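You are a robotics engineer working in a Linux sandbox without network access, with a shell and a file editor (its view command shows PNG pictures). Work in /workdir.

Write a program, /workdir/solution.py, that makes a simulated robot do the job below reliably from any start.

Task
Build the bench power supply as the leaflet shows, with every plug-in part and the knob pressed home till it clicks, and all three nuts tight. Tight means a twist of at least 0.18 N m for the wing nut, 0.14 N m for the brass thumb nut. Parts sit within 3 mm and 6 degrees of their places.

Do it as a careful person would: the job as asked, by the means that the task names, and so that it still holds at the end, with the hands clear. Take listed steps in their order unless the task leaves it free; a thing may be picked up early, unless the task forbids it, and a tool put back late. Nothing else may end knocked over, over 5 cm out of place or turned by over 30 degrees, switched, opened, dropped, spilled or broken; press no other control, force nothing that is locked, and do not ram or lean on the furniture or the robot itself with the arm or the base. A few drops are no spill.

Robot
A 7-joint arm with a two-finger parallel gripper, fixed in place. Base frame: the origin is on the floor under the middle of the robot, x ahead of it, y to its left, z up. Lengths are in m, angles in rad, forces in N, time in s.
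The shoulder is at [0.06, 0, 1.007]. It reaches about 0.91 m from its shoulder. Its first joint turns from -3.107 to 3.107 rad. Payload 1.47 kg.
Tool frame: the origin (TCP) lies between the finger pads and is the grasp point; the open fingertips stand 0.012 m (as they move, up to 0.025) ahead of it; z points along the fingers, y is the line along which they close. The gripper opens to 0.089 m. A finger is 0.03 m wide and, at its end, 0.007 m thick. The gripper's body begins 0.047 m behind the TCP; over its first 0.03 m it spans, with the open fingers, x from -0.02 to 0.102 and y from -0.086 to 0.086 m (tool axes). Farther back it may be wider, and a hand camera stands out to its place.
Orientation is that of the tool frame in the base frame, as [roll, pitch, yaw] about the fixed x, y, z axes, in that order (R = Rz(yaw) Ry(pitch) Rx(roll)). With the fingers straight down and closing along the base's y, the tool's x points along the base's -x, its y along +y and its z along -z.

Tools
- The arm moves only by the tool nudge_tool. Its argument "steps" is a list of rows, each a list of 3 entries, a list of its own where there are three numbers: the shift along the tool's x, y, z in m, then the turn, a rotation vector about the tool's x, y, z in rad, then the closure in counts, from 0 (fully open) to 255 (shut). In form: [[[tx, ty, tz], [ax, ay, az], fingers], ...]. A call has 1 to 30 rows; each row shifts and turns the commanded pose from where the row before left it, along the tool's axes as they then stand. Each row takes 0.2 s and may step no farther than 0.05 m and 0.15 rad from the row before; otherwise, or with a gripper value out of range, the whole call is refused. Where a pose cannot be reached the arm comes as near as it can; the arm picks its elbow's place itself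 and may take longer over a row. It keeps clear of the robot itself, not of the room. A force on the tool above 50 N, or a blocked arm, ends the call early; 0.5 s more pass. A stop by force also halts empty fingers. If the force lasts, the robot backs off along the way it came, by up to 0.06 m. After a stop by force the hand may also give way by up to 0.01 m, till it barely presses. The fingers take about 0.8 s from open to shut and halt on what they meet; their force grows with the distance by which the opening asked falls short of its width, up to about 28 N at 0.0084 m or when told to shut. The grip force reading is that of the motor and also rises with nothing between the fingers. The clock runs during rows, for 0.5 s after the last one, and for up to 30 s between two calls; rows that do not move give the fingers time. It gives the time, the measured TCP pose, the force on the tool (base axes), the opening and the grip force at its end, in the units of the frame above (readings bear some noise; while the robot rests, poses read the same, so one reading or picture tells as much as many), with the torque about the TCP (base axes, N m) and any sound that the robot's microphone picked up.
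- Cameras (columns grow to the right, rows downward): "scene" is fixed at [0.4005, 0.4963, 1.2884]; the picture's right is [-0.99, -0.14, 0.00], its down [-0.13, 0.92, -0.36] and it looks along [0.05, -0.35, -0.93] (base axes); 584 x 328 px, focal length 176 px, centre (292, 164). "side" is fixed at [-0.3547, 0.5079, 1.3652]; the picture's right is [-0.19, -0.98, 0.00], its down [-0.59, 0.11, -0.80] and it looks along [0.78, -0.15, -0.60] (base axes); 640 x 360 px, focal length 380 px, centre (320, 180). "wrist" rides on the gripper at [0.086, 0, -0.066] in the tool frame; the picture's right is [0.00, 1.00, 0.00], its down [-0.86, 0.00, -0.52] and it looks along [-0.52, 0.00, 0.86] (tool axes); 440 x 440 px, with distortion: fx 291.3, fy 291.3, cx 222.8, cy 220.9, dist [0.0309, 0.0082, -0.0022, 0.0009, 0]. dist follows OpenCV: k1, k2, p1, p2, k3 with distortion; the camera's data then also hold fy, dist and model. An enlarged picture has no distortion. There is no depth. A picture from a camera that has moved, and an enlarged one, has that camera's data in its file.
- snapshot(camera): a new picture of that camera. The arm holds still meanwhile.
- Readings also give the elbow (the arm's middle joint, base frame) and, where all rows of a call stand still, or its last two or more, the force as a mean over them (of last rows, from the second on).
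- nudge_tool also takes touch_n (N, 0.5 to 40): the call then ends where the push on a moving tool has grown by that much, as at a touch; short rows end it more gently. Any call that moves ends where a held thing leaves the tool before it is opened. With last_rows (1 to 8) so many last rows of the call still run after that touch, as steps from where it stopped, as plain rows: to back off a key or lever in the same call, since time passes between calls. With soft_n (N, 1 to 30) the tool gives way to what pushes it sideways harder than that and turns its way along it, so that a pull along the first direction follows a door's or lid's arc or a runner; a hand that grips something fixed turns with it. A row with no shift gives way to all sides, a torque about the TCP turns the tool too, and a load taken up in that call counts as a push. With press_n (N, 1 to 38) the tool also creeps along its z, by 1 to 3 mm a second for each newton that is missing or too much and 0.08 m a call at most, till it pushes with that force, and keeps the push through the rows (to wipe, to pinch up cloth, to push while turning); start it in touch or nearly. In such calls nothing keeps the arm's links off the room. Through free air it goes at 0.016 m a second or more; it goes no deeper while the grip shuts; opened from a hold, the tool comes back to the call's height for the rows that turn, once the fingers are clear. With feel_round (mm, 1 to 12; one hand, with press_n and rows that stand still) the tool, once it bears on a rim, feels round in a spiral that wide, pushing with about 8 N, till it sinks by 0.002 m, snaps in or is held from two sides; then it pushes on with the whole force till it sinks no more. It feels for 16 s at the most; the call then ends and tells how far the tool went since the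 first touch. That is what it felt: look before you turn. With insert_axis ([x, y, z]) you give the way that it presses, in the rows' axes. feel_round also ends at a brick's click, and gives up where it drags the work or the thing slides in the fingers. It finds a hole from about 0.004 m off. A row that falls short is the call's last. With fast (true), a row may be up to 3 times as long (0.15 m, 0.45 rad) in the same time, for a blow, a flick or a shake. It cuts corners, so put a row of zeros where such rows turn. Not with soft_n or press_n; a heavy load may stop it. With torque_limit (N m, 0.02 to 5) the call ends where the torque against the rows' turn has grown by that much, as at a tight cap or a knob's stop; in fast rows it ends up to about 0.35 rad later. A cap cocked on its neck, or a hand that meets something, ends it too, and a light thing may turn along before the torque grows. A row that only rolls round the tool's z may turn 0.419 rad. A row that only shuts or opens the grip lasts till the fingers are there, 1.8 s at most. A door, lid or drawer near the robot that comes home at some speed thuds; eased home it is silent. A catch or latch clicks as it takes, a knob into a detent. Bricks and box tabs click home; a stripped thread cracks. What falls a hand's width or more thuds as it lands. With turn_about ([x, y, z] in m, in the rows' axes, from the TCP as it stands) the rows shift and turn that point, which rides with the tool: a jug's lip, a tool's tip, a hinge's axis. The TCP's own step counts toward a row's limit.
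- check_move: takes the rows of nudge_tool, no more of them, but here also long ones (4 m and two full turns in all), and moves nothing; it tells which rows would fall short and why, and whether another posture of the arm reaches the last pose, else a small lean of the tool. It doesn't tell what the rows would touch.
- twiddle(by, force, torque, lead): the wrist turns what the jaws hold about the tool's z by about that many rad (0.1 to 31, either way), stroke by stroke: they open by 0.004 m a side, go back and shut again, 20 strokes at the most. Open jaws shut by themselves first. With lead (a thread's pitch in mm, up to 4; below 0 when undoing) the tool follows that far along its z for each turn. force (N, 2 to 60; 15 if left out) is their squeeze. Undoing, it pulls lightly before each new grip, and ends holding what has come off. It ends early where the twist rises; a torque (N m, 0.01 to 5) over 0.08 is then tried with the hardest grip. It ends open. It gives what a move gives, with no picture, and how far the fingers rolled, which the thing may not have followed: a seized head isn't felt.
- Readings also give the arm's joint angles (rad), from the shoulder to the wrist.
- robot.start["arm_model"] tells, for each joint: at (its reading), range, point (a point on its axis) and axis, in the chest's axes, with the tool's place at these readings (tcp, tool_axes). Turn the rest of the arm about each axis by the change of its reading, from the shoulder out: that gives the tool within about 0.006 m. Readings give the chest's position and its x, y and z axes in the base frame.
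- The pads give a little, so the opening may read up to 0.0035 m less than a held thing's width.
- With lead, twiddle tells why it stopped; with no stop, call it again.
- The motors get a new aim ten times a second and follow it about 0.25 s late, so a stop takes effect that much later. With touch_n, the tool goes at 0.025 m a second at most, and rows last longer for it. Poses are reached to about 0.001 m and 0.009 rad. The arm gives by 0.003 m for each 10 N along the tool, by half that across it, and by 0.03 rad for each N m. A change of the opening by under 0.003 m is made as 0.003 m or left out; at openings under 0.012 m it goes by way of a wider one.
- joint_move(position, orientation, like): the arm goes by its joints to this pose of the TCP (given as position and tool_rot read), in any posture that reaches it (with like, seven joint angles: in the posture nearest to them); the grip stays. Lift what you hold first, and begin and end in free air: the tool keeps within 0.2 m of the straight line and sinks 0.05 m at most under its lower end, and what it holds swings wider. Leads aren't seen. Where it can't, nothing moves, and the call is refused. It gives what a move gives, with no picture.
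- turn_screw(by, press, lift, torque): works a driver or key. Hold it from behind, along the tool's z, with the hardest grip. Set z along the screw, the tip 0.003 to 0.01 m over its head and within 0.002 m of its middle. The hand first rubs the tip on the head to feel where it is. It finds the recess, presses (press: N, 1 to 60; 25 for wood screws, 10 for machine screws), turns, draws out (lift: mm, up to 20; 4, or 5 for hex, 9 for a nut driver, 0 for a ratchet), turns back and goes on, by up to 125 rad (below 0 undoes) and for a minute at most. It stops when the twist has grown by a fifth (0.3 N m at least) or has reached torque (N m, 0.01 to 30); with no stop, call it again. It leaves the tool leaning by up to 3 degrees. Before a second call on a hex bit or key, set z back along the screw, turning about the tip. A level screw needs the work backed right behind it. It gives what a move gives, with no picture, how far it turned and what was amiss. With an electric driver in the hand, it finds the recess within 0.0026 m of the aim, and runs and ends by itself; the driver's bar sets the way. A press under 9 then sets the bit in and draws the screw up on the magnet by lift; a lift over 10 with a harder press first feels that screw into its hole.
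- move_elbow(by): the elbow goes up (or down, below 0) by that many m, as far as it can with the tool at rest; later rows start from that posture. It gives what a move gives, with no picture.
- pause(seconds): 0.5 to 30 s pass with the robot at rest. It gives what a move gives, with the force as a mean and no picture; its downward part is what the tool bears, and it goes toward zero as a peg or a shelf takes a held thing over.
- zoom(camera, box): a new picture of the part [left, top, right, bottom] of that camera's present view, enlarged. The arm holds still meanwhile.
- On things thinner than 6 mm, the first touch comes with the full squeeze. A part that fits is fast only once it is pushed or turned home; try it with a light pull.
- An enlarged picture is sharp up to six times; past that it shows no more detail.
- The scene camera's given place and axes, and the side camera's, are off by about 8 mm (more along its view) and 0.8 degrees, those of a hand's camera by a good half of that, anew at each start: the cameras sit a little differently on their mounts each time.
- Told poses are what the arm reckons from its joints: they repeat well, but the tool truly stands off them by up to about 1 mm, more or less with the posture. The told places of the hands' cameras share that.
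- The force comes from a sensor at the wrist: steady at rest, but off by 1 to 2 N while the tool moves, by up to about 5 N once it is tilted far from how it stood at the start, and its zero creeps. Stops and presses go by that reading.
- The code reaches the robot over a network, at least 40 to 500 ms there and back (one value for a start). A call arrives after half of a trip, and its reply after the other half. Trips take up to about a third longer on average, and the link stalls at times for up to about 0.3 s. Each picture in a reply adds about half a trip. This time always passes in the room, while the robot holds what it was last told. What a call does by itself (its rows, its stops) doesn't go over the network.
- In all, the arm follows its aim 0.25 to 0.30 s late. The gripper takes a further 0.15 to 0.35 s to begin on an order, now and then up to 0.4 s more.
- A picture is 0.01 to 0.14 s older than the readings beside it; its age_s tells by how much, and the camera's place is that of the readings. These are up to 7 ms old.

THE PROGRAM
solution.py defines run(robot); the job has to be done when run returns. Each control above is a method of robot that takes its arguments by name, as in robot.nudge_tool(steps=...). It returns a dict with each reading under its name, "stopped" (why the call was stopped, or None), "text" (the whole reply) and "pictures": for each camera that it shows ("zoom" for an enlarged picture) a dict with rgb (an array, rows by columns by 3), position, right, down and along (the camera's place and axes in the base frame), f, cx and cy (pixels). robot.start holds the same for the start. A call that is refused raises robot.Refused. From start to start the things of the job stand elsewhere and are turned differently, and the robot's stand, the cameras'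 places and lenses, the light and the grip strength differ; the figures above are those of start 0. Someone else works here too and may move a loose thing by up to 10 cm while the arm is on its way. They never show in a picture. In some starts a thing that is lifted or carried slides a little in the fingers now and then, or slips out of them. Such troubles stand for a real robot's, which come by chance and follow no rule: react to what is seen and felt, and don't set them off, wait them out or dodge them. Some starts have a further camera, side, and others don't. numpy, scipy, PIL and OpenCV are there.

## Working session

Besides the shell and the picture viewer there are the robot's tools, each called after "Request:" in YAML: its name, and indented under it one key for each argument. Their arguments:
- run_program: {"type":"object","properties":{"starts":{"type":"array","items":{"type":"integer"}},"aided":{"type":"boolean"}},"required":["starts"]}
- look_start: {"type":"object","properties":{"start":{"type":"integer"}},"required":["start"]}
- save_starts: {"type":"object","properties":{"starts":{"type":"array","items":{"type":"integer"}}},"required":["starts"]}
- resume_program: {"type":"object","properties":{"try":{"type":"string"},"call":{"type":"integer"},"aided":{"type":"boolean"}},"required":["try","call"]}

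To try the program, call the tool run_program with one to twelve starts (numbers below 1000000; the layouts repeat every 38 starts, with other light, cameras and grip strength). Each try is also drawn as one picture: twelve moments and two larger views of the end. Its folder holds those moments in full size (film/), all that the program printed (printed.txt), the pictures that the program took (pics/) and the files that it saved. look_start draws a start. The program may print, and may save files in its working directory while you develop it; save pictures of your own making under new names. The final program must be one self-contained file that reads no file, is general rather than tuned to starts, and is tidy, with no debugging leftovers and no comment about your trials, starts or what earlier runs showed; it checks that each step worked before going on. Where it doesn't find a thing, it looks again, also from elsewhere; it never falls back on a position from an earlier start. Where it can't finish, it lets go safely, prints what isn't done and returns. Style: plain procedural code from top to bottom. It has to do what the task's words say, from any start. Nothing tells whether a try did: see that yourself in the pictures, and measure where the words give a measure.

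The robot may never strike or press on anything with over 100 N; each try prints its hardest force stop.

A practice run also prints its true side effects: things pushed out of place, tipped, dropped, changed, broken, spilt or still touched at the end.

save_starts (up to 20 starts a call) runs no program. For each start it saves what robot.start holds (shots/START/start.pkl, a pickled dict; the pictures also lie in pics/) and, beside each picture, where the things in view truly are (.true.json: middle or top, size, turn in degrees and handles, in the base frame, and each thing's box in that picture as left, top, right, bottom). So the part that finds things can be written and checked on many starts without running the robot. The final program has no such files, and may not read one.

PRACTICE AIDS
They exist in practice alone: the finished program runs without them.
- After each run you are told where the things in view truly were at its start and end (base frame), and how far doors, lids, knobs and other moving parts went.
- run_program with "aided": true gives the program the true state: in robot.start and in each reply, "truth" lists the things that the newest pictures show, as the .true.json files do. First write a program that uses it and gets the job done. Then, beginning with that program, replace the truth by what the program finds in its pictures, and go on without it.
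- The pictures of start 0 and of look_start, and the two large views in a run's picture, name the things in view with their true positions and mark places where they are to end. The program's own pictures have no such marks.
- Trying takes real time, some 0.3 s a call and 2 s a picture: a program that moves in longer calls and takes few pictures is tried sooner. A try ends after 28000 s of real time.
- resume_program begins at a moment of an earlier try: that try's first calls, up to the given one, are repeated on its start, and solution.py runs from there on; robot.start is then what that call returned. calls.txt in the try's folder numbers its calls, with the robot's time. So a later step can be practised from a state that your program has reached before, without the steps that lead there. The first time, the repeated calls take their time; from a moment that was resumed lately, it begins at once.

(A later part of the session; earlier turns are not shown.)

Request:
run_program:
  starts: [87,88,89,134,97,98,137,100,101,102,103,104]

```text
start 87: the program ran to its end; ended at 1660 s after 1069 calls; force stops 0; side effects: none; picture: runs/041_start87/film.png
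truly, at the start (base frame, m): red rubber pad middle [0.162, 0.685, 0.762], turned -45.0 degrees; copper ring transformer middle [0.08, 0.661, 0.765], turned -129.0 degrees; steel clamp disc middle [0.035, 0.558, 0.764], turned -45.0 degrees; white spacer middle [0.442, 0.175, 0.768], turned -118.0 degrees; white spacer middle [0.472, 0.058, 0.768], turned -118.0 degrees; black meter panel middle [0.254, 0.296, 0.77], turned -45.0 degrees; wing nut middle [0.113, 0.513, 0.757], turned -132.0 degrees; orange plug-in relay middle [0.508, 0.193, 0.761], turned 111.0 degrees; white plug-in relay middle [0.662, 0.158, 0.761], turned -32.0 degrees; purple plug-in relay middle [0.48, -0.018, 0.755], turned -128.0 degrees; red blade fuse middle [0.089, 0.458, 0.756], turned 49.0 degrees; yellow blade fuse middle [0.163, 0.486, 0.758], turned -46.0 degrees; finned rectifier middle [0.262, 0.604, 0.765], turned 66.0 degrees; green regulator card middle [0.59, 0.144, 0.782], turned -45.0 degrees; green terminal block middle [0.527, 0.114, 0.757], turned 28.0 degrees; blue can capacitor middle [0.402, 0.213, 0.764], turned 156.0 degrees
truly, at the end (base frame, m): red rubber pad middle [0.334, 0.512, 0.764], turned -48.0 degrees; copper ring transformer middle [0.333, 0.512, 0.78], turned -141.0 degrees; steel clamp disc middle [0.333, 0.512, 0.797], turned -37.0 degrees; white spacer middle [0.378, 0.314, 0.78], turned -112.0 degrees; white spacer middle [0.272, 0.42, 0.78], turned -119.0 degrees; black meter panel middle [0.325, 0.366, 0.807], turned -45.0 degrees; wing nut middle [0.333, 0.512, 0.808], turned -130.0 degrees; orange plug-in relay middle [0.357, 0.416, 0.786], turned -45.0 degrees; white plug-in relay middle [0.384, 0.389, 0.786], turned -45.0 degrees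; purple plug-in relay middle [0.41, 0.362, 0.786], turned -45.0 degrees; red blade fuse middle [0.279, 0.474, 0.779], turned -45.0 degrees; yellow blade fuse middle [0.312, 0.442, 0.779], turned -45.0 degrees; finned rectifier middle [0.386, 0.47, 0.783], turned 135.0 degrees; green regulator card middle [0.48, 0.36, 0.795], turned -45.0 degrees; green terminal block middle [0.429, 0.307, 0.78], turned -45.0 degrees; blue can capacitor middle [0.421, 0.434, 0.784], turned 69.0 degrees
thumb nut: the thumb nut is not where it was seen
The power supply is built.

start 88: the program ran to its end; ended at 1965 s after 1155 calls; force stops 0; side effects: none; picture: runs/041_start88/film.png
truly, at the start (base frame, m): red rubber pad middle [0.549, 0.32, 0.762], turned -90.0 degrees; copper ring transformer middle [0.462, 0.36, 0.765], turned -93.0 degrees; steel clamp disc middle [0.369, 0.32, 0.764], turned -90.0 degrees; white spacer middle [0.517, -0.209, 0.768], turned 115.0 degrees; white spacer middle [0.515, -0.296, 0.768], turned -11.0 degrees; black meter panel middle [0.339, -0.02, 0.77], turned -90.0 degrees; wing nut middle [0.333, 0.129, 0.757], turned -8.0 degrees; orange plug-in relay middle [0.391, -0.265, 0.761], turned 173.0 degrees; white plug-in relay middle [0.524, -0.25, 0.761], turned 133.0 degrees; purple plug-in relay middle [0.582, -0.432, 0.756], turned -94.0 degrees; red blade fuse middle [0.404, 0.232, 0.756], turned -71.0 degrees; yellow blade fuse middle [0.376, 0.154, 0.756], turned -165.0 degrees; finned rectifier middle [0.59, 0.221, 0.765], turned 10.0 degrees; green regulator card middle [0.469, -0.365, 0.782], turned -90.0 degrees; green terminal block middle [0.394, -0.441, 0.746], turned 122.0 degrees; blue can capacitor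 middle [0.463, -0.242, 0.764], turned -36.0 degrees
truly, at the end (base frame, m): red rubber pad middle [0.547, 0.077, 0.764], turned -88.0 degrees; copper ring transformer middle [0.548, 0.078, 0.78], turned -74.0 degrees; steel clamp disc middle [0.548, 0.078, 0.797], turned -89.0 degrees; white spacer middle [0.438, 0.056, 0.78], turned 109.0 degrees; white spacer middle [0.439, -0.094, 0.78], turned 38.0 degrees; black meter panel middle [0.438, -0.019, 0.807], turned -90.0 degrees; wing nut middle [0.547, 0.077, 0.808], turned -70.0 degrees; orange plug-in relay middle [0.496, -0.008, 0.786], turned -90.0 degrees; white plug-in relay middle [0.496, -0.046, 0.786], turned -90.0 degrees; purple plug-in relay middle [0.496, -0.084, 0.786], turned -90.0 degrees; red blade fuse middle [0.482, 0.089, 0.779], turned -90.0 degrees; yellow blade fuse middle [0.482, 0.042, 0.779], turned -90.0 degrees; finned rectifier middle [0.554, 0.01, 0.783], turned -90.0 degrees; green regulator card middle [0.545, -0.134, 0.794], turned -90.0 degrees; green terminal block middle [0.47, -0.136, 0.78], turned -90.0 degrees; blue can capacitor middle [0.554, -0.084, 0.784], turned 12.0 degrees
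capacitor: the capacitor is not where it was seen
The power supply is built.

start 89: the program ran to its end; ended at 1613 s after 1044 calls; force stops 0; side effects: none; picture: runs/041_start89/film.png
truly, at the start (base frame, m): red rubber pad middle [0.549, 0.42, 0.762], turned -90.0 degrees; copper ring transformer middle [0.453, 0.487, 0.764], turned 78.0 degrees; steel clamp disc middle [0.369, 0.42, 0.764], turned -90.0 degrees; white spacer middle [0.296, -0.127, 0.768], turned -92.0 degrees; white spacer middle [0.371, -0.157, 0.768], turned -29.0 degrees; black meter panel middle [0.339, 0.08, 0.77], turned -90.0 degrees; wing nut middle [0.37, 0.197, 0.757], turned 11.0 degrees; orange plug-in relay middle [0.525, -0.334, 0.757], turned -90.0 degrees; white plug-in relay middle [0.439, -0.2, 0.761], turned -68.0 degrees; purple plug-in relay middle [0.315, -0.24, 0.761], turned -44.0 degrees; red blade fuse middle [0.425, 0.322, 0.756], turned 31.0 degrees; yellow blade fuse middle [0.563, 0.289, 0.756], turned -62.0 degrees; finned rectifier middle [0.473, 0.287, 0.773], turned 55.0 degrees; green regulator card middle [0.469, -0.265, 0.782], turned -90.0 degrees; green terminal block middle [0.351, -0.331, 0.75], turned -94.0 degrees; blue can capacitor middle [0.32, -0.289, 0.764], turned 27.0 degrees
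truly, at the end (base frame, m): red rubber pad middle [0.548, 0.177, 0.764], turned -92.0 degrees; copper ring transformer middle [0.547, 0.177, 0.78], turned 74.0 degrees; steel clamp disc middle [0.548, 0.178, 0.797], turned -96.0 degrees; white spacer middle [0.439, 0.155, 0.78], turned -91.0 degrees; white spacer middle [0.439, 0.005, 0.78], turned -33.0 degrees; black meter panel middle [0.439, 0.08, 0.807], turned -90.0 degrees; wing nut middle [0.547, 0.177, 0.808], turned -58.0 degrees; orange plug-in relay middle [0.496, 0.092, 0.786], turned -90.0 degrees; white plug-in relay middle [0.496, 0.054, 0.786], turned -90.0 degrees; purple plug-in relay middle [0.496, 0.016, 0.786], turned -90.0 degrees; red blade fuse middle [0.482, 0.188, 0.779], turned -90.0 degrees; yellow blade fuse middle [0.482, 0.142, 0.779], turned -90.0 degrees; finned rectifier middle [0.554, 0.11, 0.783], turned -90.0 degrees; green regulator card middle [0.545, -0.034, 0.795], turned -90.0 degrees; green terminal block middle [0.471, -0.036, 0.78], turned -90.0 degrees; blue can capacitor middle [0.554, 0.06, 0.784], turned 78.0 degrees
The power supply is built.

start 134: the program ran to its end; ended at 2102 s after 1243 calls; force stops 0; side effects: none; picture: runs/041_start134/film.png
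truly, at the start (base frame, m): red rubber pad middle [0.162, 0.685, 0.762], turned -45.0 degrees; copper ring transformer middle [0.098, 0.622, 0.765], turned -45.0 degrees; steel clamp disc middle [0.035, 0.558, 0.764], turned -45.0 degrees; white spacer middle [0.428, 0.046, 0.757], turned 49.0 degrees; white spacer middle [0.414, 0.122, 0.768], turned 170.0 degrees; black meter panel middle [0.254, 0.296, 0.77], turned -45.0 degrees; wing nut middle [0.18, 0.598, 0.757], turned -136.0 degrees; orange plug-in relay middle [0.657, 0.116, 0.758], turned -45.0 degrees; white plug-in relay middle [0.499, 0.118, 0.761], turned 97.0 degrees; purple plug-in relay middle [0.547, 0.307, 0.774], turned -45.0 degrees; red blade fuse middle [0.16, 0.423, 0.756], turned 118.0 degrees; yellow blade fuse middle [0.231, 0.561, 0.756], turned 128.0 degrees; finned rectifier middle [0.137, 0.565, 0.765], turned 67.0 degrees; green regulator card middle [0.59, 0.144, 0.782], turned -45.0 degrees; green terminal block middle [0.634, 0.145, 0.757], turned 28.0 degrees; blue can capacitor middle [0.435, 0.176, 0.764], turned 129.0 degrees
truly, at the end (base frame, m): red rubber pad middle [0.333, 0.513, 0.764], turned -34.0 degrees; copper ring transformer middle [0.334, 0.513, 0.78], turned -54.0 degrees; steel clamp disc middle [0.333, 0.513, 0.797], turned -49.0 degrees; white spacer middle [0.377, 0.315, 0.78], turned 50.0 degrees; white spacer middle [0.271, 0.42, 0.78], turned 175.0 degrees; black meter panel middle [0.324, 0.367, 0.807], turned -45.0 degrees; wing nut middle [0.333, 0.513, 0.808], turned 138.0 degrees; orange plug-in relay middle [0.357, 0.416, 0.786], turned -45.0 degrees; white plug-in relay middle [0.384, 0.389, 0.786], turned -45.0 degrees; purple plug-in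 relay middle [0.411, 0.363, 0.786], turned -45.0 degrees; red blade fuse middle [0.279, 0.475, 0.779], turned -45.0 degrees; yellow blade fuse middle [0.312, 0.442, 0.779], turned -45.0 degrees; finned rectifier middle [0.385, 0.47, 0.783], turned 135.0 degrees; green regulator card middle [0.48, 0.362, 0.795], turned -45.0 degrees; green terminal block middle [0.429, 0.308, 0.78], turned -45.0 degrees; blue can capacitor middle [0.452, 0.404, 0.784], turned 21.0 degrees
transformer: the transformer slipped out of the fingers
wing nut: the fingers closed to 16 mm instead of 32 mm
wing nut: the fingers closed to 12 mm instead of 32 mm
wing nut: the fingers closed to 13 mm instead of 32 mm
wing nut: the wing nut is not where it was seen
wing nut: the fingers closed to 13 mm instead of 32 mm
wing nut: the fingers closed to 3 mm instead of 32 mm
The power supply is built.

start 97: the program ran to its end; ended at 2116 s after 1106 calls; force stops 0; side effects: none; picture: runs/041_start97/film.png
truly, at the start (base frame, m): red rubber pad middle [0.233, 0.614, 0.762], turned -45.0 degrees; copper ring transformer middle [0.141, 0.589, 0.765], turned -29.0 degrees; steel clamp disc middle [0.105, 0.487, 0.764], turned -45.0 degrees; white spacer middle [0.549, 0.228, 0.768], turned 172.0 degrees; white spacer middle [0.693, 0.044, 0.768], turned -141.0 degrees; black meter panel middle [0.325, 0.226, 0.77], turned -45.0 degrees; wing nut middle [0.293, 0.507, 0.757], turned 65.0 degrees; orange plug-in relay middle [0.66, 0.194, 0.774], turned -45.0 degrees; white plug-in relay middle [0.577, 0.059, 0.761], turned 65.0 degrees; purple plug-in relay middle [0.754, 0.131, 0.761], turned 39.0 degrees; red blade fuse middle [0.325, 0.614, 0.749], turned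 135.0 degrees; yellow blade fuse middle [0.167, 0.475, 0.756], turned 115.0 degrees; finned rectifier middle [0.366, 0.538, 0.765], turned 58.0 degrees; green regulator card middle [0.66, 0.074, 0.782], turned -45.0 degrees; green terminal block middle [0.489, 0.06, 0.757], turned 55.0 degrees; blue can capacitor middle [0.533, 0.157, 0.764], turned 15.0 degrees
truly, at the end (base frame, m): red rubber pad middle [0.403, 0.442, 0.764], turned -45.0 degrees; copper ring transformer middle [0.403, 0.442, 0.78], turned -14.0 degrees; steel clamp disc middle [0.404, 0.442, 0.797], turned -48.0 degrees; white spacer middle [0.448, 0.244, 0.78], turned 164.0 degrees; white spacer middle [0.343, 0.35, 0.78], turned -141.0 degrees; black meter panel middle [0.395, 0.296, 0.807], turned -45.0 degrees; wing nut middle [0.404, 0.442, 0.808], turned 22.0 degrees; orange plug-in relay middle [0.428, 0.346, 0.786], turned -45.0 degrees; white plug-in relay middle [0.454, 0.319, 0.786], turned -45.0 degrees; purple plug-in relay middle [0.481, 0.292, 0.786], turned -45.0 degrees; red blade fuse middle [0.35, 0.404, 0.779], turned -45.0 degrees; yellow blade fuse middle [0.382, 0.371, 0.779], turned -45.0 degrees; finned rectifier middle [0.456, 0.399, 0.783], turned -45.0 degrees; green regulator card middle [0.55, 0.29, 0.795], turned -45.0 degrees; green terminal block middle [0.499, 0.236, 0.78], turned -45.0 degrees; blue can capacitor middle [0.491, 0.364, 0.784], turned -4.0 degrees
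terminal block: the fingers closed to 0 mm instead of 31 mm
purple relay: the purple relay slipped out of the fingers
The power supply is built.

start 98: the program ran to its end; ended at 1705 s after 1092 calls; force stops 0; side effects: none; picture: runs/041_start98/film.png
truly, at the start (base frame, m): red rubber pad middle [0.233, 0.685, 0.762], turned -45.0 degrees; copper ring transformer middle [0.169, 0.622, 0.765], turned -45.0 degrees; steel clamp disc middle [0.105, 0.558, 0.764], turned -45.0 degrees; white spacer middle [0.428, 0.176, 0.768], turned 46.0 degrees; white spacer middle [0.678, 0.09, 0.768], turned 68.0 degrees; black meter panel middle [0.325, 0.296, 0.77], turned -45.0 degrees; wing nut middle [0.12, 0.486, 0.757], turned 37.0 degrees; orange plug-in relay middle [0.634, 0.065, 0.761], turned -61.0 degrees; white plug-in relay middle [0.558, 0.077, 0.761], turned -114.0 degrees; purple plug-in relay middle [0.761, 0.206, 0.761], turned 162.0 degrees; red blade fuse middle [0.159, 0.448, 0.756], turned 108.0 degrees; yellow blade fuse middle [0.33, 0.646, 0.756], turned 48.0 degrees; finned rectifier middle [0.234, 0.404, 0.765], turned 26.0 degrees; green regulator card middle [0.66, 0.144, 0.782], turned -45.0 degrees; green terminal block middle [0.664, 0.019, 0.746], turned -4.0 degrees; blue can capacitor middle [0.664, 0.345, 0.759], turned 45.0 degrees
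truly, at the end (base frame, m): red rubber pad middle [0.404, 0.512, 0.764], turned -46.0 degrees; copper ring transformer middle [0.404, 0.512, 0.78], turned -47.0 degrees; steel clamp disc middle [0.404, 0.512, 0.797], turned -42.0 degrees; white spacer middle [0.342, 0.419, 0.78], turned 48.0 degrees; white spacer middle [0.447, 0.314, 0.78], turned 79.0 degrees; black meter panel middle [0.395, 0.367, 0.807], turned -45.0 degrees; wing nut middle [0.404, 0.512, 0.808], turned -25.0 degrees; orange plug-in relay middle [0.428, 0.416, 0.786], turned -45.0 degrees; white plug-in relay middle [0.454, 0.389, 0.786], turned -45.0 degrees; purple plug-in relay middle [0.481, 0.362, 0.786], turned -45.0 degrees; red blade fuse middle [0.35, 0.474, 0.779], turned -45.0 degrees; yellow blade fuse middle [0.382, 0.442, 0.779], turned -45.0 degrees; finned rectifier middle [0.456, 0.47, 0.783], turned -45.0 degrees; green regulator card middle [0.551, 0.361, 0.795], turned -45.0 degrees; green terminal block middle [0.5, 0.307, 0.78], turned -45.0 degrees; blue can capacitor middle [0.522, 0.403, 0.784], turned 43.0 degrees
transformer: the transformer is not where it was seen
The power supply is built.

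start 137: the program ran to its end; ended at 1883 s after 1139 calls; force stops 0; side effects: none; picture: runs/041_start137/film.png
truly, at the start (base frame, m): red rubber pad middle [0.499, 0.27, 0.762], turned -90.0 degrees; copper ring transformer middle [0.415, 0.346, 0.761], turned -104.0 degrees; steel clamp disc middle [0.319, 0.27, 0.764], turned -90.0 degrees; white spacer middle [0.332, -0.227, 0.768], turned -116.0 degrees; white spacer middle [0.414, -0.483, 0.757], turned -5.0 degrees; black meter panel middle [0.289, -0.07, 0.77], turned -90.0 degrees; wing nut middle [0.398, 0.172, 0.757], turned 143.0 degrees; orange plug-in relay middle [0.356, -0.388, 0.761], turned 75.0 degrees; white plug-in relay middle [0.301, -0.359, 0.761], turned 130.0 degrees; purple plug-in relay middle [0.228, -0.258, 0.756], turned -163.0 degrees; red blade fuse middle [0.45, 0.209, 0.756], turned -142.0 degrees; yellow blade fuse middle [0.308, 0.193, 0.756], turned 81.0 degrees; finned rectifier middle [0.456, 0.116, 0.765], turned -21.0 degrees; green regulator card middle [0.419, -0.415, 0.782], turned -90.0 degrees; green terminal block middle [0.511, -0.492, 0.746], turned -163.0 degrees; blue can capacitor middle [0.454, -0.235, 0.764], turned 13.0 degrees
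truly, at the end (base frame, m): red rubber pad middle [0.498, 0.027, 0.764], turned -90.0 degrees; copper ring transformer middle [0.498, 0.028, 0.78], turned -105.0 degrees; steel clamp disc middle [0.498, 0.027, 0.797], turned -95.0 degrees; white spacer middle [0.389, 0.006, 0.78], turned -123.0 degrees; white spacer middle [0.389, -0.144, 0.78], turned 9.0 degrees; black meter panel middle [0.389, -0.069, 0.807], turned -90.0 degrees; wing nut middle [0.498, 0.028, 0.808], turned 85.0 degrees; orange plug-in relay middle [0.446, -0.057, 0.786], turned -90.0 degrees; white plug-in relay middle [0.446, -0.095, 0.786], turned -90.0 degrees; purple plug-in relay middle [0.446, -0.133, 0.786], turned -90.0 degrees; red blade fuse middle [0.433, 0.039, 0.779], turned -90.0 degrees; yellow blade fuse middle [0.433, -0.008, 0.779], turned -90.0 degrees; finned rectifier middle [0.505, -0.039, 0.783], turned 90.0 degrees; green regulator card middle [0.495, -0.183, 0.794], turned -90.0 degrees; green terminal block middle [0.42, -0.185, 0.78], turned -90.0 degrees; blue can capacitor middle [0.504, -0.133, 0.784], turned 51.0 degrees
capacitor: the capacitor met something 4 mm above the plate
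While putting the capacitor down: the capacitor met something 35 mm above the plate
white relay: the white relay is not where it was seen
The power supply is built.

start 100: the program ran to its end; ended at 2152 s after 1268 calls; force stops 0; side effects: none; picture: runs/041_start100/film.png
truly, at the start (base frame, m): red rubber pad middle [0.127, 0.721, 0.762], turned -45.0 degrees; copper ring transformer middle [0.003, 0.699, 0.762], turned -112.0 degrees; steel clamp disc middle [-0.001, 0.593, 0.764], turned -45.0 degrees; white spacer middle [0.417, 0.106, 0.768], turned 97.0 degrees; white spacer middle [0.617, 0.211, 0.768], turned 2.0 degrees; black meter panel middle [0.218, 0.332, 0.77], turned -45.0 degrees; wing nut middle [0.109, 0.574, 0.757], turned -159.0 degrees; orange plug-in relay middle [0.614, 0.142, 0.757], turned -45.0 degrees; white plug-in relay middle [0.523, 0.279, 0.761], turned -127.0 degrees; purple plug-in relay middle [0.371, 0.146, 0.761], turned -129.0 degrees; red blade fuse middle [0.145, 0.674, 0.758], turned -130.0 degrees; yellow blade fuse middle [0.227, 0.612, 0.756], turned -47.0 degrees; finned rectifier middle [0.212, 0.689, 0.765], turned -36.0 degrees; green regulator card middle [0.554, 0.18, 0.782], turned -45.0 degrees; green terminal block middle [0.494, 0.171, 0.757], turned 66.0 degrees; blue can capacitor middle [0.685, 0.206, 0.758], turned -25.0 degrees
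truly, at the end (base frame, m): red rubber pad middle [0.297, 0.547, 0.764], turned -46.0 degrees; copper ring transformer middle [0.297, 0.547, 0.78], turned -114.0 degrees; steel clamp disc middle [0.297, 0.548, 0.797], turned -39.0 degrees; white spacer middle [0.236, 0.454, 0.78], turned 97.0 degrees; white spacer middle [0.342, 0.349, 0.78], turned 62.0 degrees; black meter panel middle [0.289, 0.402, 0.807], turned -45.0 degrees; orange plug-in relay middle [0.321, 0.451, 0.786], turned -45.0 degrees; white plug-in relay middle [0.348, 0.424, 0.786], turned -45.0 degrees; purple plug-in relay middle [0.375, 0.397, 0.786], turned -45.0 degrees; red blade fuse middle [0.243, 0.509, 0.779], turned -45.0 degrees; yellow blade fuse middle [0.276, 0.477, 0.779], turned -45.0 degrees; finned rectifier middle [0.35, 0.505, 0.783], turned 135.0 degrees; green regulator card middle [0.445, 0.396, 0.794], turned -45.0 degrees; green terminal block middle [0.394, 0.342, 0.78], turned 135.0 degrees; blue can capacitor middle [0.416, 0.439, 0.784], turned -8.0 degrees; blue can capacitor middle [0.385, 0.47, 0.784], turned -180.0 degrees
capacitor: the capacitor slipped out of the fingers
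capacitor: the capacitor slipped out of the fingers
capacitor: the capacitor is not where it was seen
spacer: the spacer slipped out of the fingers
The power supply is built.

start 101: the program ran to its end; ended at 2007 s after 1178 calls; force stops 0; side effects: none; picture: runs/041_start101/film.png
truly, at the start (base frame, m): red rubber pad middle [0.549, 0.32, 0.762], turned -90.0 degrees; copper ring transformer middle [0.357, 0.397, 0.761], turned -15.0 degrees; steel clamp disc middle [0.369, 0.32, 0.764], turned -90.0 degrees; white spacer middle [0.432, -0.203, 0.768], turned 24.0 degrees; white spacer middle [0.484, -0.308, 0.768], turned -155.0 degrees; black meter panel middle [0.339, -0.02, 0.77], turned -90.0 degrees; wing nut middle [0.488, 0.268, 0.757], turned 35.0 degrees; orange plug-in relay middle [0.456, -0.273, 0.761], turned 73.0 degrees; white plug-in relay middle [0.522, -0.402, 0.761], turned 19.0 degrees; purple plug-in relay middle [0.597, -0.225, 0.761], turned 155.0 degrees; red blade fuse middle [0.418, 0.26, 0.756], turned -76.0 degrees; yellow blade fuse middle [0.346, 0.121, 0.756], turned 171.0 degrees; finned rectifier middle [0.559, 0.194, 0.765], turned -9.0 degrees; green regulator card middle [0.469, -0.365, 0.782], turned -90.0 degrees; green terminal block middle [0.421, -0.453, 0.746], turned -38.0 degrees; blue can capacitor middle [0.479, -0.22, 0.772], turned -90.0 degrees
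truly, at the end (base frame, m): red rubber pad middle [0.548, 0.077, 0.764], turned -100.0 degrees; copper ring transformer middle [0.548, 0.078, 0.78], turned -15.0 degrees; steel clamp disc middle [0.548, 0.077, 0.797], turned -88.0 degrees; white spacer middle [0.439, 0.055, 0.78], turned 34.0 degrees; white spacer middle [0.439, -0.094, 0.78], turned 68.0 degrees; black meter panel middle [0.438, -0.019, 0.807], turned -90.0 degrees; wing nut middle [0.548, 0.077, 0.808], turned -12.0 degrees; orange plug-in relay middle [0.496, -0.008, 0.786], turned -90.0 degrees; white plug-in relay middle [0.496, -0.046, 0.786], turned -90.0 degrees; purple plug-in relay middle [0.496, -0.084, 0.786], turned -90.0 degrees; red blade fuse middle [0.483, 0.088, 0.779], turned -90.0 degrees; yellow blade fuse middle [0.483, 0.042, 0.779], turned -90.0 degrees; finned rectifier middle [0.555, 0.01, 0.783], turned -90.0 degrees; green regulator card middle [0.545, -0.134, 0.795], turned -90.0 degrees; green terminal block middle [0.47, -0.136, 0.78], turned -90.0 degrees; blue can capacitor middle [0.554, -0.084, 0.784], turned -82.0 degrees
spacer: the spacer slipped out of the fingers
The power supply is built.

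start 102: the program ran to its end; ended at 1731 s after 1071 calls; force stops 0; side effects: none; picture: runs/041_start102/film.png
truly, at the start (base frame, m): red rubber pad middle [0.549, 0.32, 0.762], turned -90.0 degrees; copper ring transformer middle [0.459, 0.32, 0.765], turned -90.0 degrees; steel clamp disc middle [0.369, 0.32, 0.764], turned -90.0 degrees; white spacer middle [0.594, -0.4, 0.768], turned -36.0 degrees; white spacer middle [0.335, -0.393, 0.768], turned 91.0 degrees; black meter panel middle [0.339, -0.02, 0.77], turned -90.0 degrees; wing nut middle [0.344, 0.135, 0.757], turned -64.0 degrees; orange plug-in relay middle [0.375, -0.338, 0.761], turned 5.0 degrees; white plug-in relay middle [0.467, -0.319, 0.761], turned 2.0 degrees; purple plug-in relay middle [0.516, -0.211, 0.761], turned -67.0 degrees; red blade fuse middle [0.397, 0.194, 0.756], turned 56.0 degrees; yellow blade fuse middle [0.477, 0.221, 0.756], turned 7.0 degrees; finned rectifier middle [0.45, 0.259, 0.765], turned 26.0 degrees; green regulator card middle [0.469, -0.365, 0.782], turned -90.0 degrees; green terminal block middle [0.493, -0.43, 0.754], turned -90.0 degrees; blue can capacitor middle [0.317, -0.22, 0.764], turned 178.0 degrees
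truly, at the end (base frame, m): red rubber pad middle [0.549, 0.077, 0.764], turned -83.0 degrees; copper ring transformer middle [0.548, 0.077, 0.78], turned -95.0 degrees; steel clamp disc middle [0.548, 0.077, 0.797], turned -90.0 degrees; white spacer middle [0.439, -0.096, 0.78], turned -81.0 degrees; white spacer middle [0.439, 0.055, 0.78], turned 88.0 degrees; black meter panel middle [0.439, -0.02, 0.807], turned -90.0 degrees; wing nut middle [0.548, 0.076, 0.808], turned -158.0 degrees; orange plug-in relay middle [0.497, -0.009, 0.786], turned -90.0 degrees; white plug-in relay middle [0.497, -0.047, 0.786], turned -90.0 degrees; purple plug-in relay middle [0.497, -0.085, 0.786], turned -90.0 degrees; red blade fuse middle [0.483, 0.088, 0.779], turned -90.0 degrees; yellow blade fuse middle [0.483, 0.042, 0.779], turned -90.0 degrees; finned rectifier middle [0.555, 0.009, 0.783], turned 90.0 degrees; green regulator card middle [0.545, -0.135, 0.794], turned -90.0 degrees; green terminal block middle [0.471, -0.137, 0.78], turned -91.0 degrees; blue can capacitor middle [0.555, -0.041, 0.784], turned -149.0 degrees
terminal block: the terminal block is not where it was seen
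The power supply is built.

start 103: the program ran to its end; ended at 1797 s after 1078 calls; force stops 0; side effects: none; picture: runs/041_start103/film.png
truly, at the start (base frame, m): red rubber pad middle [0.233, 0.614, 0.762], turned -45.0 degrees; copper ring transformer middle [0.169, 0.551, 0.765], turned -45.0 degrees; steel clamp disc middle [0.105, 0.487, 0.764], turned -45.0 degrees; white spacer middle [0.728, 0.165, 0.768], turned -14.0 degrees; white spacer middle [0.697, -0.003, 0.757], turned -6.0 degrees; black meter panel middle [0.325, 0.226, 0.77], turned -45.0 degrees; wing nut middle [0.205, 0.376, 0.757], turned -93.0 degrees; orange plug-in relay middle [0.572, 0.05, 0.761], turned -27.0 degrees; white plug-in relay middle [0.771, 0.109, 0.761], turned -58.0 degrees; purple plug-in relay middle [0.623, 0.285, 0.761], turned 52.0 degrees; red blade fuse middle [0.212, 0.488, 0.756], turned 93.0 degrees; yellow blade fuse middle [0.238, 0.522, 0.756], turned -76.0 degrees; finned rectifier middle [0.301, 0.511, 0.765], turned 43.0 degrees; green regulator card middle [0.66, 0.074, 0.782], turned -45.0 degrees; green terminal block middle [0.622, 0.134, 0.757], turned 75.0 degrees; blue can capacitor middle [0.524, -0.001, 0.764], turned -4.0 degrees
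truly, at the end (base frame, m): red rubber pad middle [0.404, 0.441, 0.764], turned -47.0 degrees; copper ring transformer middle [0.404, 0.441, 0.78], turned -24.0 degrees; steel clamp disc middle [0.403, 0.442, 0.797], turned -52.0 degrees; white spacer middle [0.342, 0.349, 0.78], turned -38.0 degrees; white spacer middle [0.448, 0.243, 0.78], turned -1.0 degrees; black meter panel middle [0.395, 0.297, 0.807], turned -45.0 degrees; wing nut middle [0.404, 0.442, 0.808], turned -108.0 degrees; orange plug-in relay middle [0.427, 0.345, 0.786], turned -45.0 degrees; white plug-in relay middle [0.454, 0.318, 0.786], turned -45.0 degrees; purple plug-in relay middle [0.481, 0.291, 0.786], turned -45.0 degrees; red blade fuse middle [0.35, 0.404, 0.779], turned -45.0 degrees; yellow blade fuse middle [0.382, 0.371, 0.779], turned -45.0 degrees; finned rectifier middle [0.456, 0.399, 0.783], turned -45.0 degrees; green regulator card middle [0.55, 0.29, 0.795], turned -45.0 degrees; green terminal block middle [0.5, 0.237, 0.78], turned -45.0 degrees; blue can capacitor middle [0.491, 0.364, 0.784], turned -64.0 degrees
The power supply is built.

start 104: the program ran to its end; ended at 2221 s after 1337 calls; force stops 0; side effects: none; picture: runs/041_start104/film.png
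truly, at the start (base frame, m): red rubber pad middle [0.233, 0.685, 0.762], turned -45.0 degrees; copper ring transformer middle [0.151, 0.641, 0.765], turned 105.0 degrees; steel clamp disc middle [0.105, 0.558, 0.764], turned -45.0 degrees; white spacer middle [0.502, 0.061, 0.768], turned -1.0 degrees; white spacer middle [0.596, 0.172, 0.768], turned -140.0 degrees; black meter panel middle [0.325, 0.296, 0.77], turned -45.0 degrees; wing nut middle [0.268, 0.414, 0.757], turned -118.0 degrees; orange plug-in relay middle [0.591, 0.122, 0.761], turned 93.0 degrees; white plug-in relay middle [0.72, 0.168, 0.761], turned 111.0 degrees; purple plug-in relay middle [0.684, 0.294, 0.761], turned 122.0 degrees; red blade fuse middle [0.131, 0.493, 0.756], turned 7.0 degrees; yellow blade fuse middle [0.184, 0.556, 0.756], turned 177.0 degrees; finned rectifier middle [0.317, 0.614, 0.765], turned 50.0 degrees; green regulator card middle [0.66, 0.144, 0.782], turned -45.0 degrees; green terminal block middle [0.705, 0.095, 0.754], turned -45.0 degrees; blue can capacitor middle [0.582, 0.278, 0.764], turned -116.0 degrees
truly, at the end (base frame, m): red rubber pad middle [0.405, 0.513, 0.764], turned -49.0 degrees; copper ring transformer middle [0.405, 0.513, 0.78], turned 91.0 degrees; steel clamp disc middle [0.405, 0.512, 0.797], turned -50.0 degrees; white spacer middle [0.343, 0.42, 0.78], turned 11.0 degrees; white spacer middle [0.449, 0.314, 0.78], turned -132.0 degrees; black meter panel middle [0.396, 0.367, 0.807], turned -45.0 degrees; wing nut middle [0.405, 0.513, 0.808], turned 49.0 degrees; orange plug-in relay middle [0.428, 0.417, 0.786], turned -45.0 degrees; white plug-in relay middle [0.455, 0.39, 0.786], turned -45.0 degrees; purple plug-in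 relay middle [0.482, 0.363, 0.786], turned -45.0 degrees; red blade fuse middle [0.351, 0.475, 0.779], turned -45.0 degrees; yellow blade fuse middle [0.383, 0.443, 0.779], turned -45.0 degrees; finned rectifier middle [0.457, 0.47, 0.783], turned -45.0 degrees; green regulator card middle [0.551, 0.361, 0.795], turned -45.0 degrees; green terminal block middle [0.5, 0.308, 0.78], turned -45.0 degrees; blue can capacitor middle [0.492, 0.435, 0.784], turned 165.0 degrees
wing nut: the wing nut slipped out of the fingers
wing nut: the fingers closed to 13 mm instead of 32 mm
capacitor: the capacitor slipped out of the fingers
terminal block: the fingers closed to 0 mm instead of 31 mm
purple relay: the purple relay slipped out of the fingers
The power supply is built.
```

```bash
cd /workdir; ls runs/041_start87/film | head -20; cmp solution.py runs/041_start87/solution.py && echo same; python - <<'EOF'
import cv2,numpy as np,glob,os
S=[87,88,89,134,97,98,137,100,101,102,103,104]
ims=[]
for s in S:
    f=sorted(glob.glob(f'runs/041_start{s}/pics/*_wrist.png'),key=lambda f:int(os.path.basename(f).split('_')[0]))[-1]
    im=cv2.resize(cv2.imread(f),(400,400),interpolation=cv2.INTER_AREA); cv2.putText(im,str(s),(4,22),0,0.8,(0,0,0),4); cv2.putText(im,str(s),(4,22),0,0.8,(0,255,255),2); ims.append(im); print(f)
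cv2.imwrite('tmp/t.png',np.vstack([np.hstack(ims[i:i+4]) for i in range(0,12,4)]))
ims=[]
for s in S:
    fs=sorted(glob.glob(f'runs/041_start{s}/film/*wrist*')+[]) 
    print(s,fs[-1:])
EOF
```

```text
00_0s.png
01_83s.png
02_121s.png
03_191s.png
04_266s.png
05_411s.png
06_565s.png
07_817s.png
08_955s.png
09_1176s.png
10_1378s.png
11_1660s.png
same
runs/041_start87/pics/000_wrist.png
runs/041_start88/pics/000_wrist.png
runs/041_start89/pics/000_wrist.png
runs/041_start134/pics/000_wrist.png
runs/041_start97/pics/000_wrist.png
runs/041_start98/pics/000_wrist.png
runs/041_start137/pics/000_wrist.png
runs/041_start100/pics/000_wrist.png
runs/041_start101/pics/000_wrist.png
runs/041_start102/pics/000_wrist.png
runs/041_start103/pics/000_wrist.png
runs/041_start104/pics/000_wrist.png
87 []
88 []
89 []
134 []
97 []
98 []
137 []
100 []
101 []
102 []
103 []
104 []
```

```bash
cd /workdir; python - <<'EOF'
import cv2,numpy as np,glob,os
S=[87,88,89,134,97,98,137,100,101,102,103,104]
ims=[]
for s in S:
    im=cv2.imread(f'runs/041_start{s}/film.png')[600:1000,760:1160].copy(); cv2.putText(im,str(s),(4,392),0,0.8,(0,0,0),4); cv2.putText(im,str(s),(4,392),0,0.8,(255,255,255),2); ims.append(im)
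cv2.imwrite('tmp/t.png',np.vstack([np.hstack(ims[i:i+4]) for i in range(0,12,4)]))
ims=[]
for s in S:
    fs=sorted(glob.glob(f'runs/041_start{s}/pics/*_zoom.png'),key=lambda f:int(os.path.basename(f).split('_')[0]))
    im=cv2.resize(cv2.imread(fs[-1]),(400,400),interpolation=cv2.INTER_AREA); cv2.putText(im,str(s),(4,392),0,0.8,(0,0,0),4); cv2.putText(im,str(s),(4,392),0,0.8,(255,255,255),2); ims.append(im)
cv2.imwrite('tmp/u.png',np.vstack([np.hstack(ims[i:i+4]) for i in range(0,12,4)]))
EOF
```

```text
(no output)
```

View /workdir/tmp/t.png

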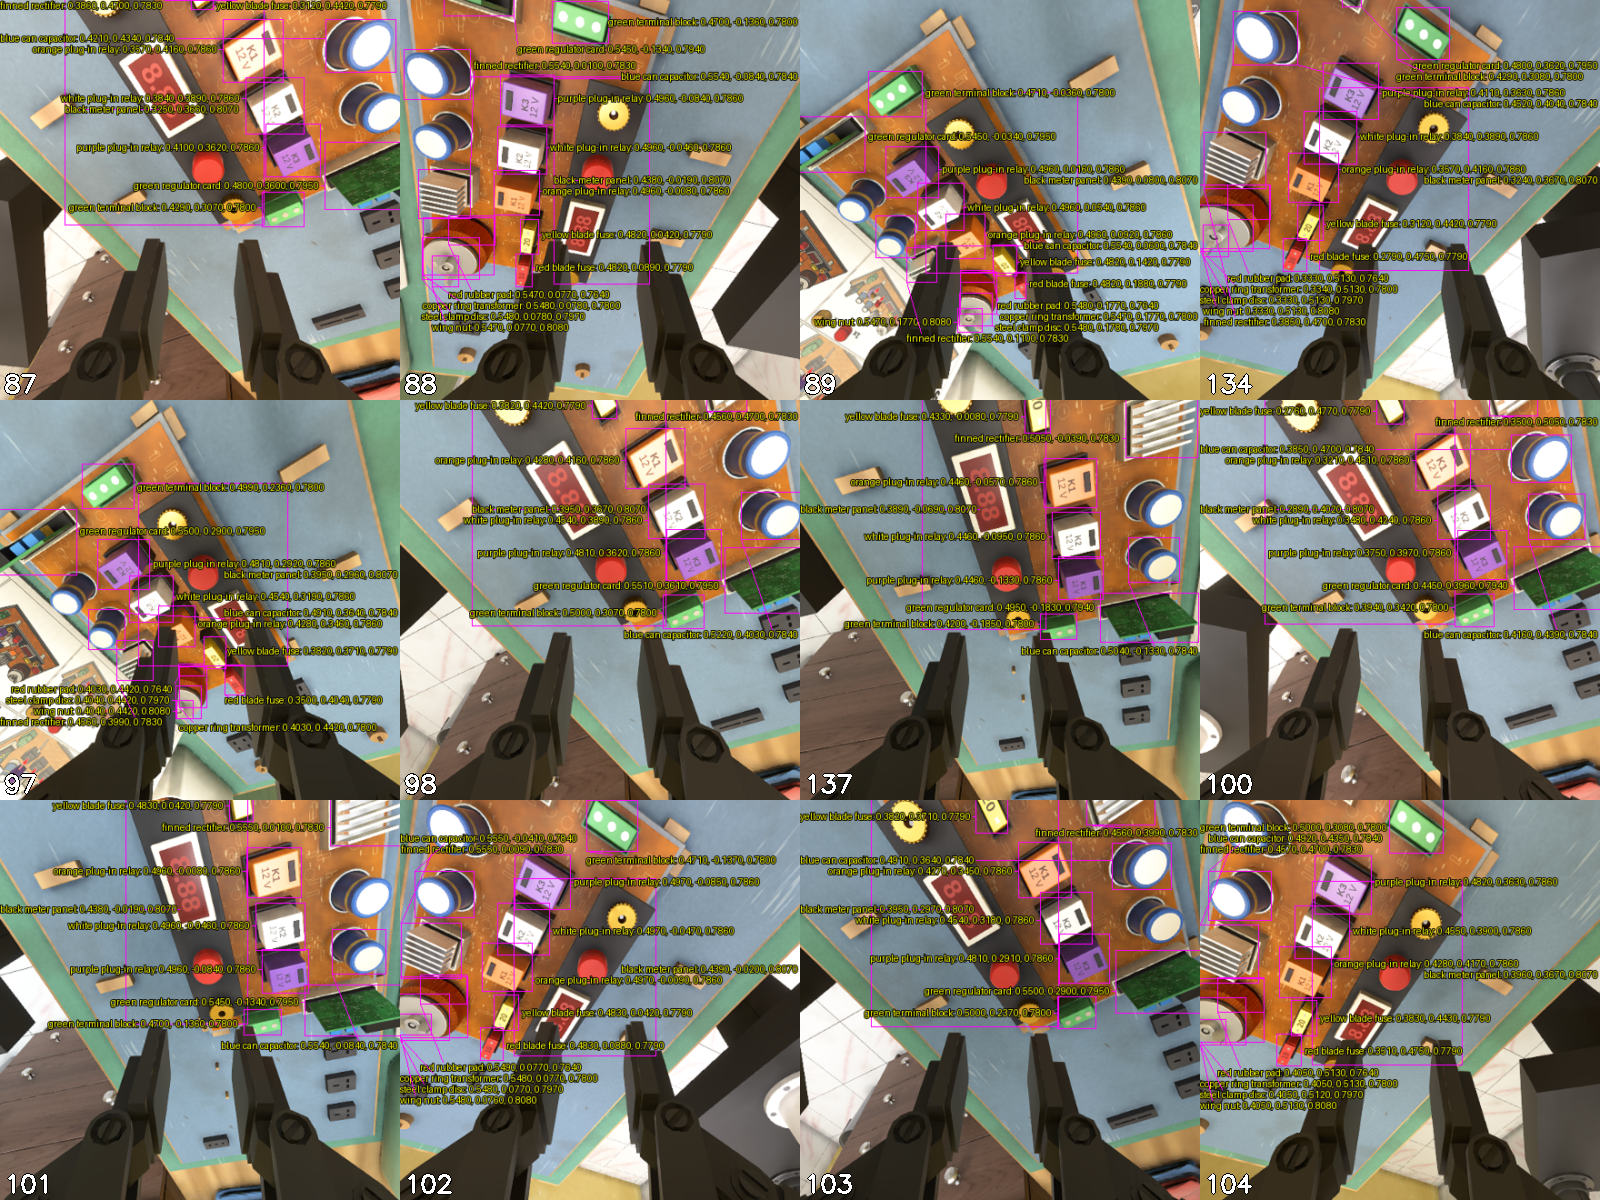

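View /workdir/tmp/u.png

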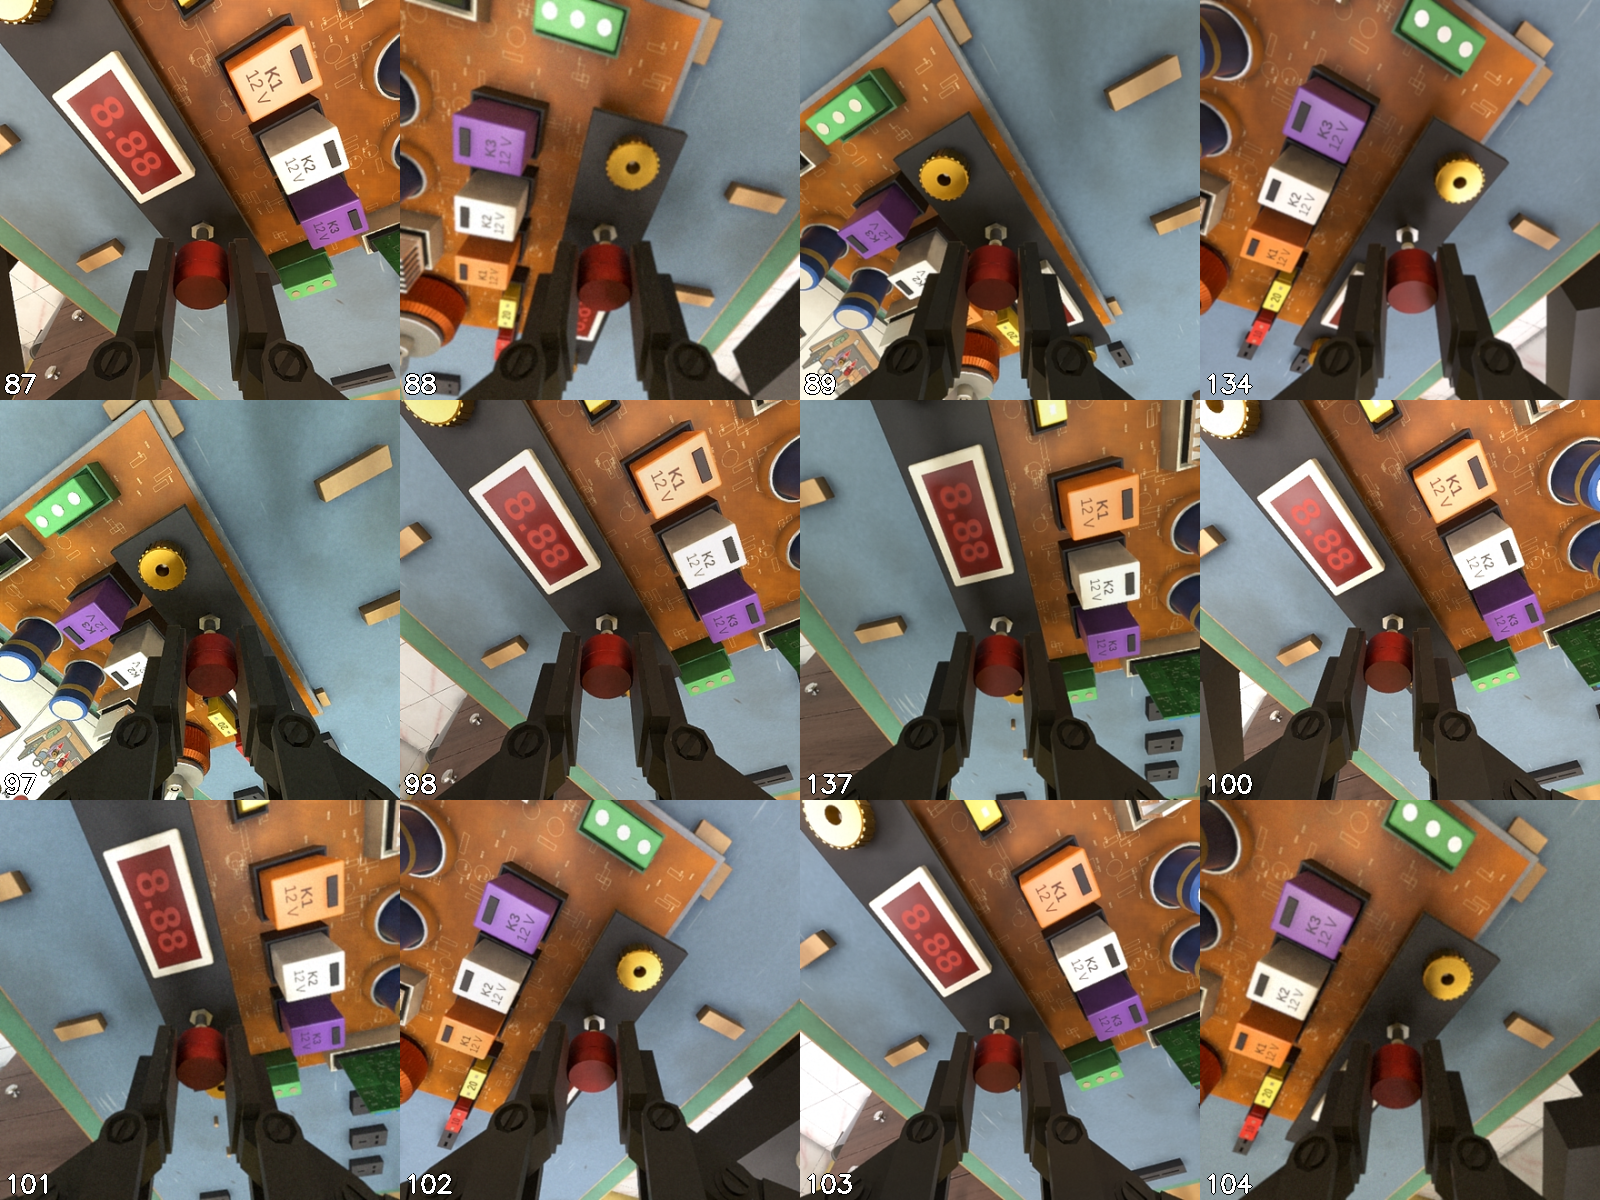

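```bash
cd /workdir; python - <<'EOF'
import cv2,numpy as np,glob,os
S=[87,88,89,134,97,98,137,100,101,102,103,104]
ims=[]
def tag(im,t): cv2.putText(im,t,(3,16),0,0.55,(0,0,0),3); cv2.putText(im,t,(3,16),0,0.55,(255,255,255),1); return im
for s in S:
    calls=[l.split() for l in open(f'runs/041_start{s}/calls.txt')]
    zooms=[int(c[0]) for c in calls if c[-1]=='zoom']
    fs=sorted(glob.glob(f'runs/041_start{s}/pics/*_zoom.png'),key=lambda f:int(os.path.basename(f).split('_')[0]))
    ks=[i for i in range(1,len(zooms)) if zooms[i]-zooms[i-1]>24]
    print(s,[(zooms[k],zooms[k]-zooms[k-1]) for k in ks])
    ims+=[tag(cv2.resize(cv2.imread(fs[k]),(170,170),interpolation=cv2.INTER_AREA),str(s)) for k in ks]
while len(ims)%9: ims.append(ims[0]*0)
cv2.imwrite('tmp/t.png',np.vstack([np.hstack(ims[i:i+9]) for i in range(0,len(ims),9)]))
EOF
awk '$2>330 && $2<700' runs/041_start137/calls.txt | awk '{printf "%s:%s:%s ", $1,$2,substr($4,1,1)}'
```

```text
87 [(247, 70), (952, 46), (1037, 56)]
88 [(263, 62), (1048, 46), (1123, 46)]
89 [(264, 64), (934, 49), (1012, 48)]
134 [(377, 63), (1090, 46), (1171, 52)]
97 [(262, 65), (997, 48), (1077, 51)]
98 [(277, 63), (979, 50), (1062, 51)]
137 [(260, 62), (1028, 46), (1110, 53)]
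100 [(266, 61), (1151, 48), (1235, 51)]
101 [(266, 68), (1065, 48), (1146, 51)]
102 [(264, 65), (963, 49), (1039, 46)]
103 [(239, 64), (966, 46), (1042, 46)]
104 [(295, 70), (1163, 70), (1305, 50)]
205:330.8:n 206:333.8:n 207:335.5:n 208:337.8:n 209:339.7:n 210:342.3:n 211:344.1:n 212:346.4:n 213:348.3:n 214:350.9:n 215:353.0:n 216:355.4:n 217:357.1:n 218:359.7:n 219:361.4:n 220:363.7:n 221:365.6:n 222:368.2:n 223:370.0:n 224:372.3:n 225:374.2:n 226:376.8:n 227:378.9:n 228:381.4:n 229:383.2:n 230:385.8:n 231:387.5:n 232:389.8:n 233:391.7:n 234:394.3:n 235:396.0:n 236:398.4:n 237:400.1:n 238:402.7:n 239:404.8:n 240:407.1:n 241:408.9:n 242:411.4:n 243:413.6:n 244:416.1:n 245:418.1:n 246:420.7:n 247:422.9:n 248:425.4:n 249:427.2:n 250:429.8:n 251:430.7:n 252:431.6:n 253:432.6:n 254:433.5:n 255:434.4:n 256:435.4:n 257:437.1:n 258:438.9:n 259:440.0:n 260:440.2:z 261:442.9:n 262:445.0:j 263:446.2:n 264:446.4:z 265:447.9:n 266:448.0:z 267:450.6:n 268:452.4:n 269:454.3:n 270:455.8:n 271:457.4:n 272:457.5:z 273:459.6:n 274:460.0:c 275:461.1:n 276:467.9:n 277:471.6:n 278:472.7:n 279:472.9:z 280:477.0:n 281:478.4:n 282:482.0:n 283:482.4:c 284:483.5:n 285:490.2:n 286:494.8:n 287:496.1:n 288:497.3:n 289:498.5:n 290:500.0:n 291:502.0:n 292:503.2:n 293:508.6:j 294:509.7:n 295:509.9:z 296:510.2:z 297:510.5:z 298:510.7:z 299:512.9:j 300:513.1:z 301:513.4:z 302:513.8:z 303:514.0:z 304:524.5:j 305:524.7:z 306:526.1:n 307:526.3:z 308:529.8:n 309:531.5:n 310:533.6:n 311:535.2:n 312:536.7:n 313:536.9:z 314:539.1:n 315:539.4:c 316:540.5:n 317:542.8:n 318:544.0:n 319:544.2:z 320:544.7:z 321:546.4:n 322:548.1:n 323:549.4:n 324:550.9:n 325:552.6:n 326:554.5:n 327:556.3:n 328:558.3:n 329:560.2:n 330:561.9:n 331:563.7:j 332:564.8:n 333:565.0:z 334:566.4:n 335:566.6:z 336:569.0:n 337:570.7:n 338:572.7:n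 339:574.2:n 340:575.7:n 341:575.9:z 342:577.8:n 343:578.1:c 344:579.4:n 345:584.3:n 346:585.6:n 347:585.9:z 348:588.1:n 349:589.9:n 350:591.9:n 351:594.1:n 352:596.4:n 353:598.5:j 354:599.8:n 355:600.0:z 356:601.5:n 357:601.6:z 358:604.4:n 359:606.1:n 360:608.2:n 361:609.5:n 362:611.2:n 363:611.4:z 364:613.5:n 365:613.9:c 366:615.2:n 367:618.5:n 368:619.7:n 369:619.9:z 370:620.4:z 371:622.0:n 372:623.7:n 373:624.8:n 374:626.8:n 375:628.8:n 376:630.5:n 377:632.5:n 378:634.5:n 379:636.8:n 380:639.6:j 381:640.9:n 382:641.1:z 383:642.5:n 384:642.7:z 385:645.9:n 386:647.6:n 387:649.4:n 388:650.9:n 389:652.6:n 390:652.8:z 391:654.7:n 392:655.0:c 393:656.1:n 394:662.8:n 395:667.4:n 396:668.5:n 397:668.7:z 398:670.8:n 399:672.7:n 400:674.3:n 401:676.2:n 402:677.6:n 403:679.6:j 404:680.7:n 405:680.9:z 406:682.3:n 407:682.5:z 408:684.9:n 409:686.6:n 410:688.5:n 411:689.8:n 412:691.4:n 413:691.6:z 414:693.5:n 415:693.7:c 416:695.1:n 417:697.8:n 418:698.9:n 419:699.1:z 420:699.5:z 
```

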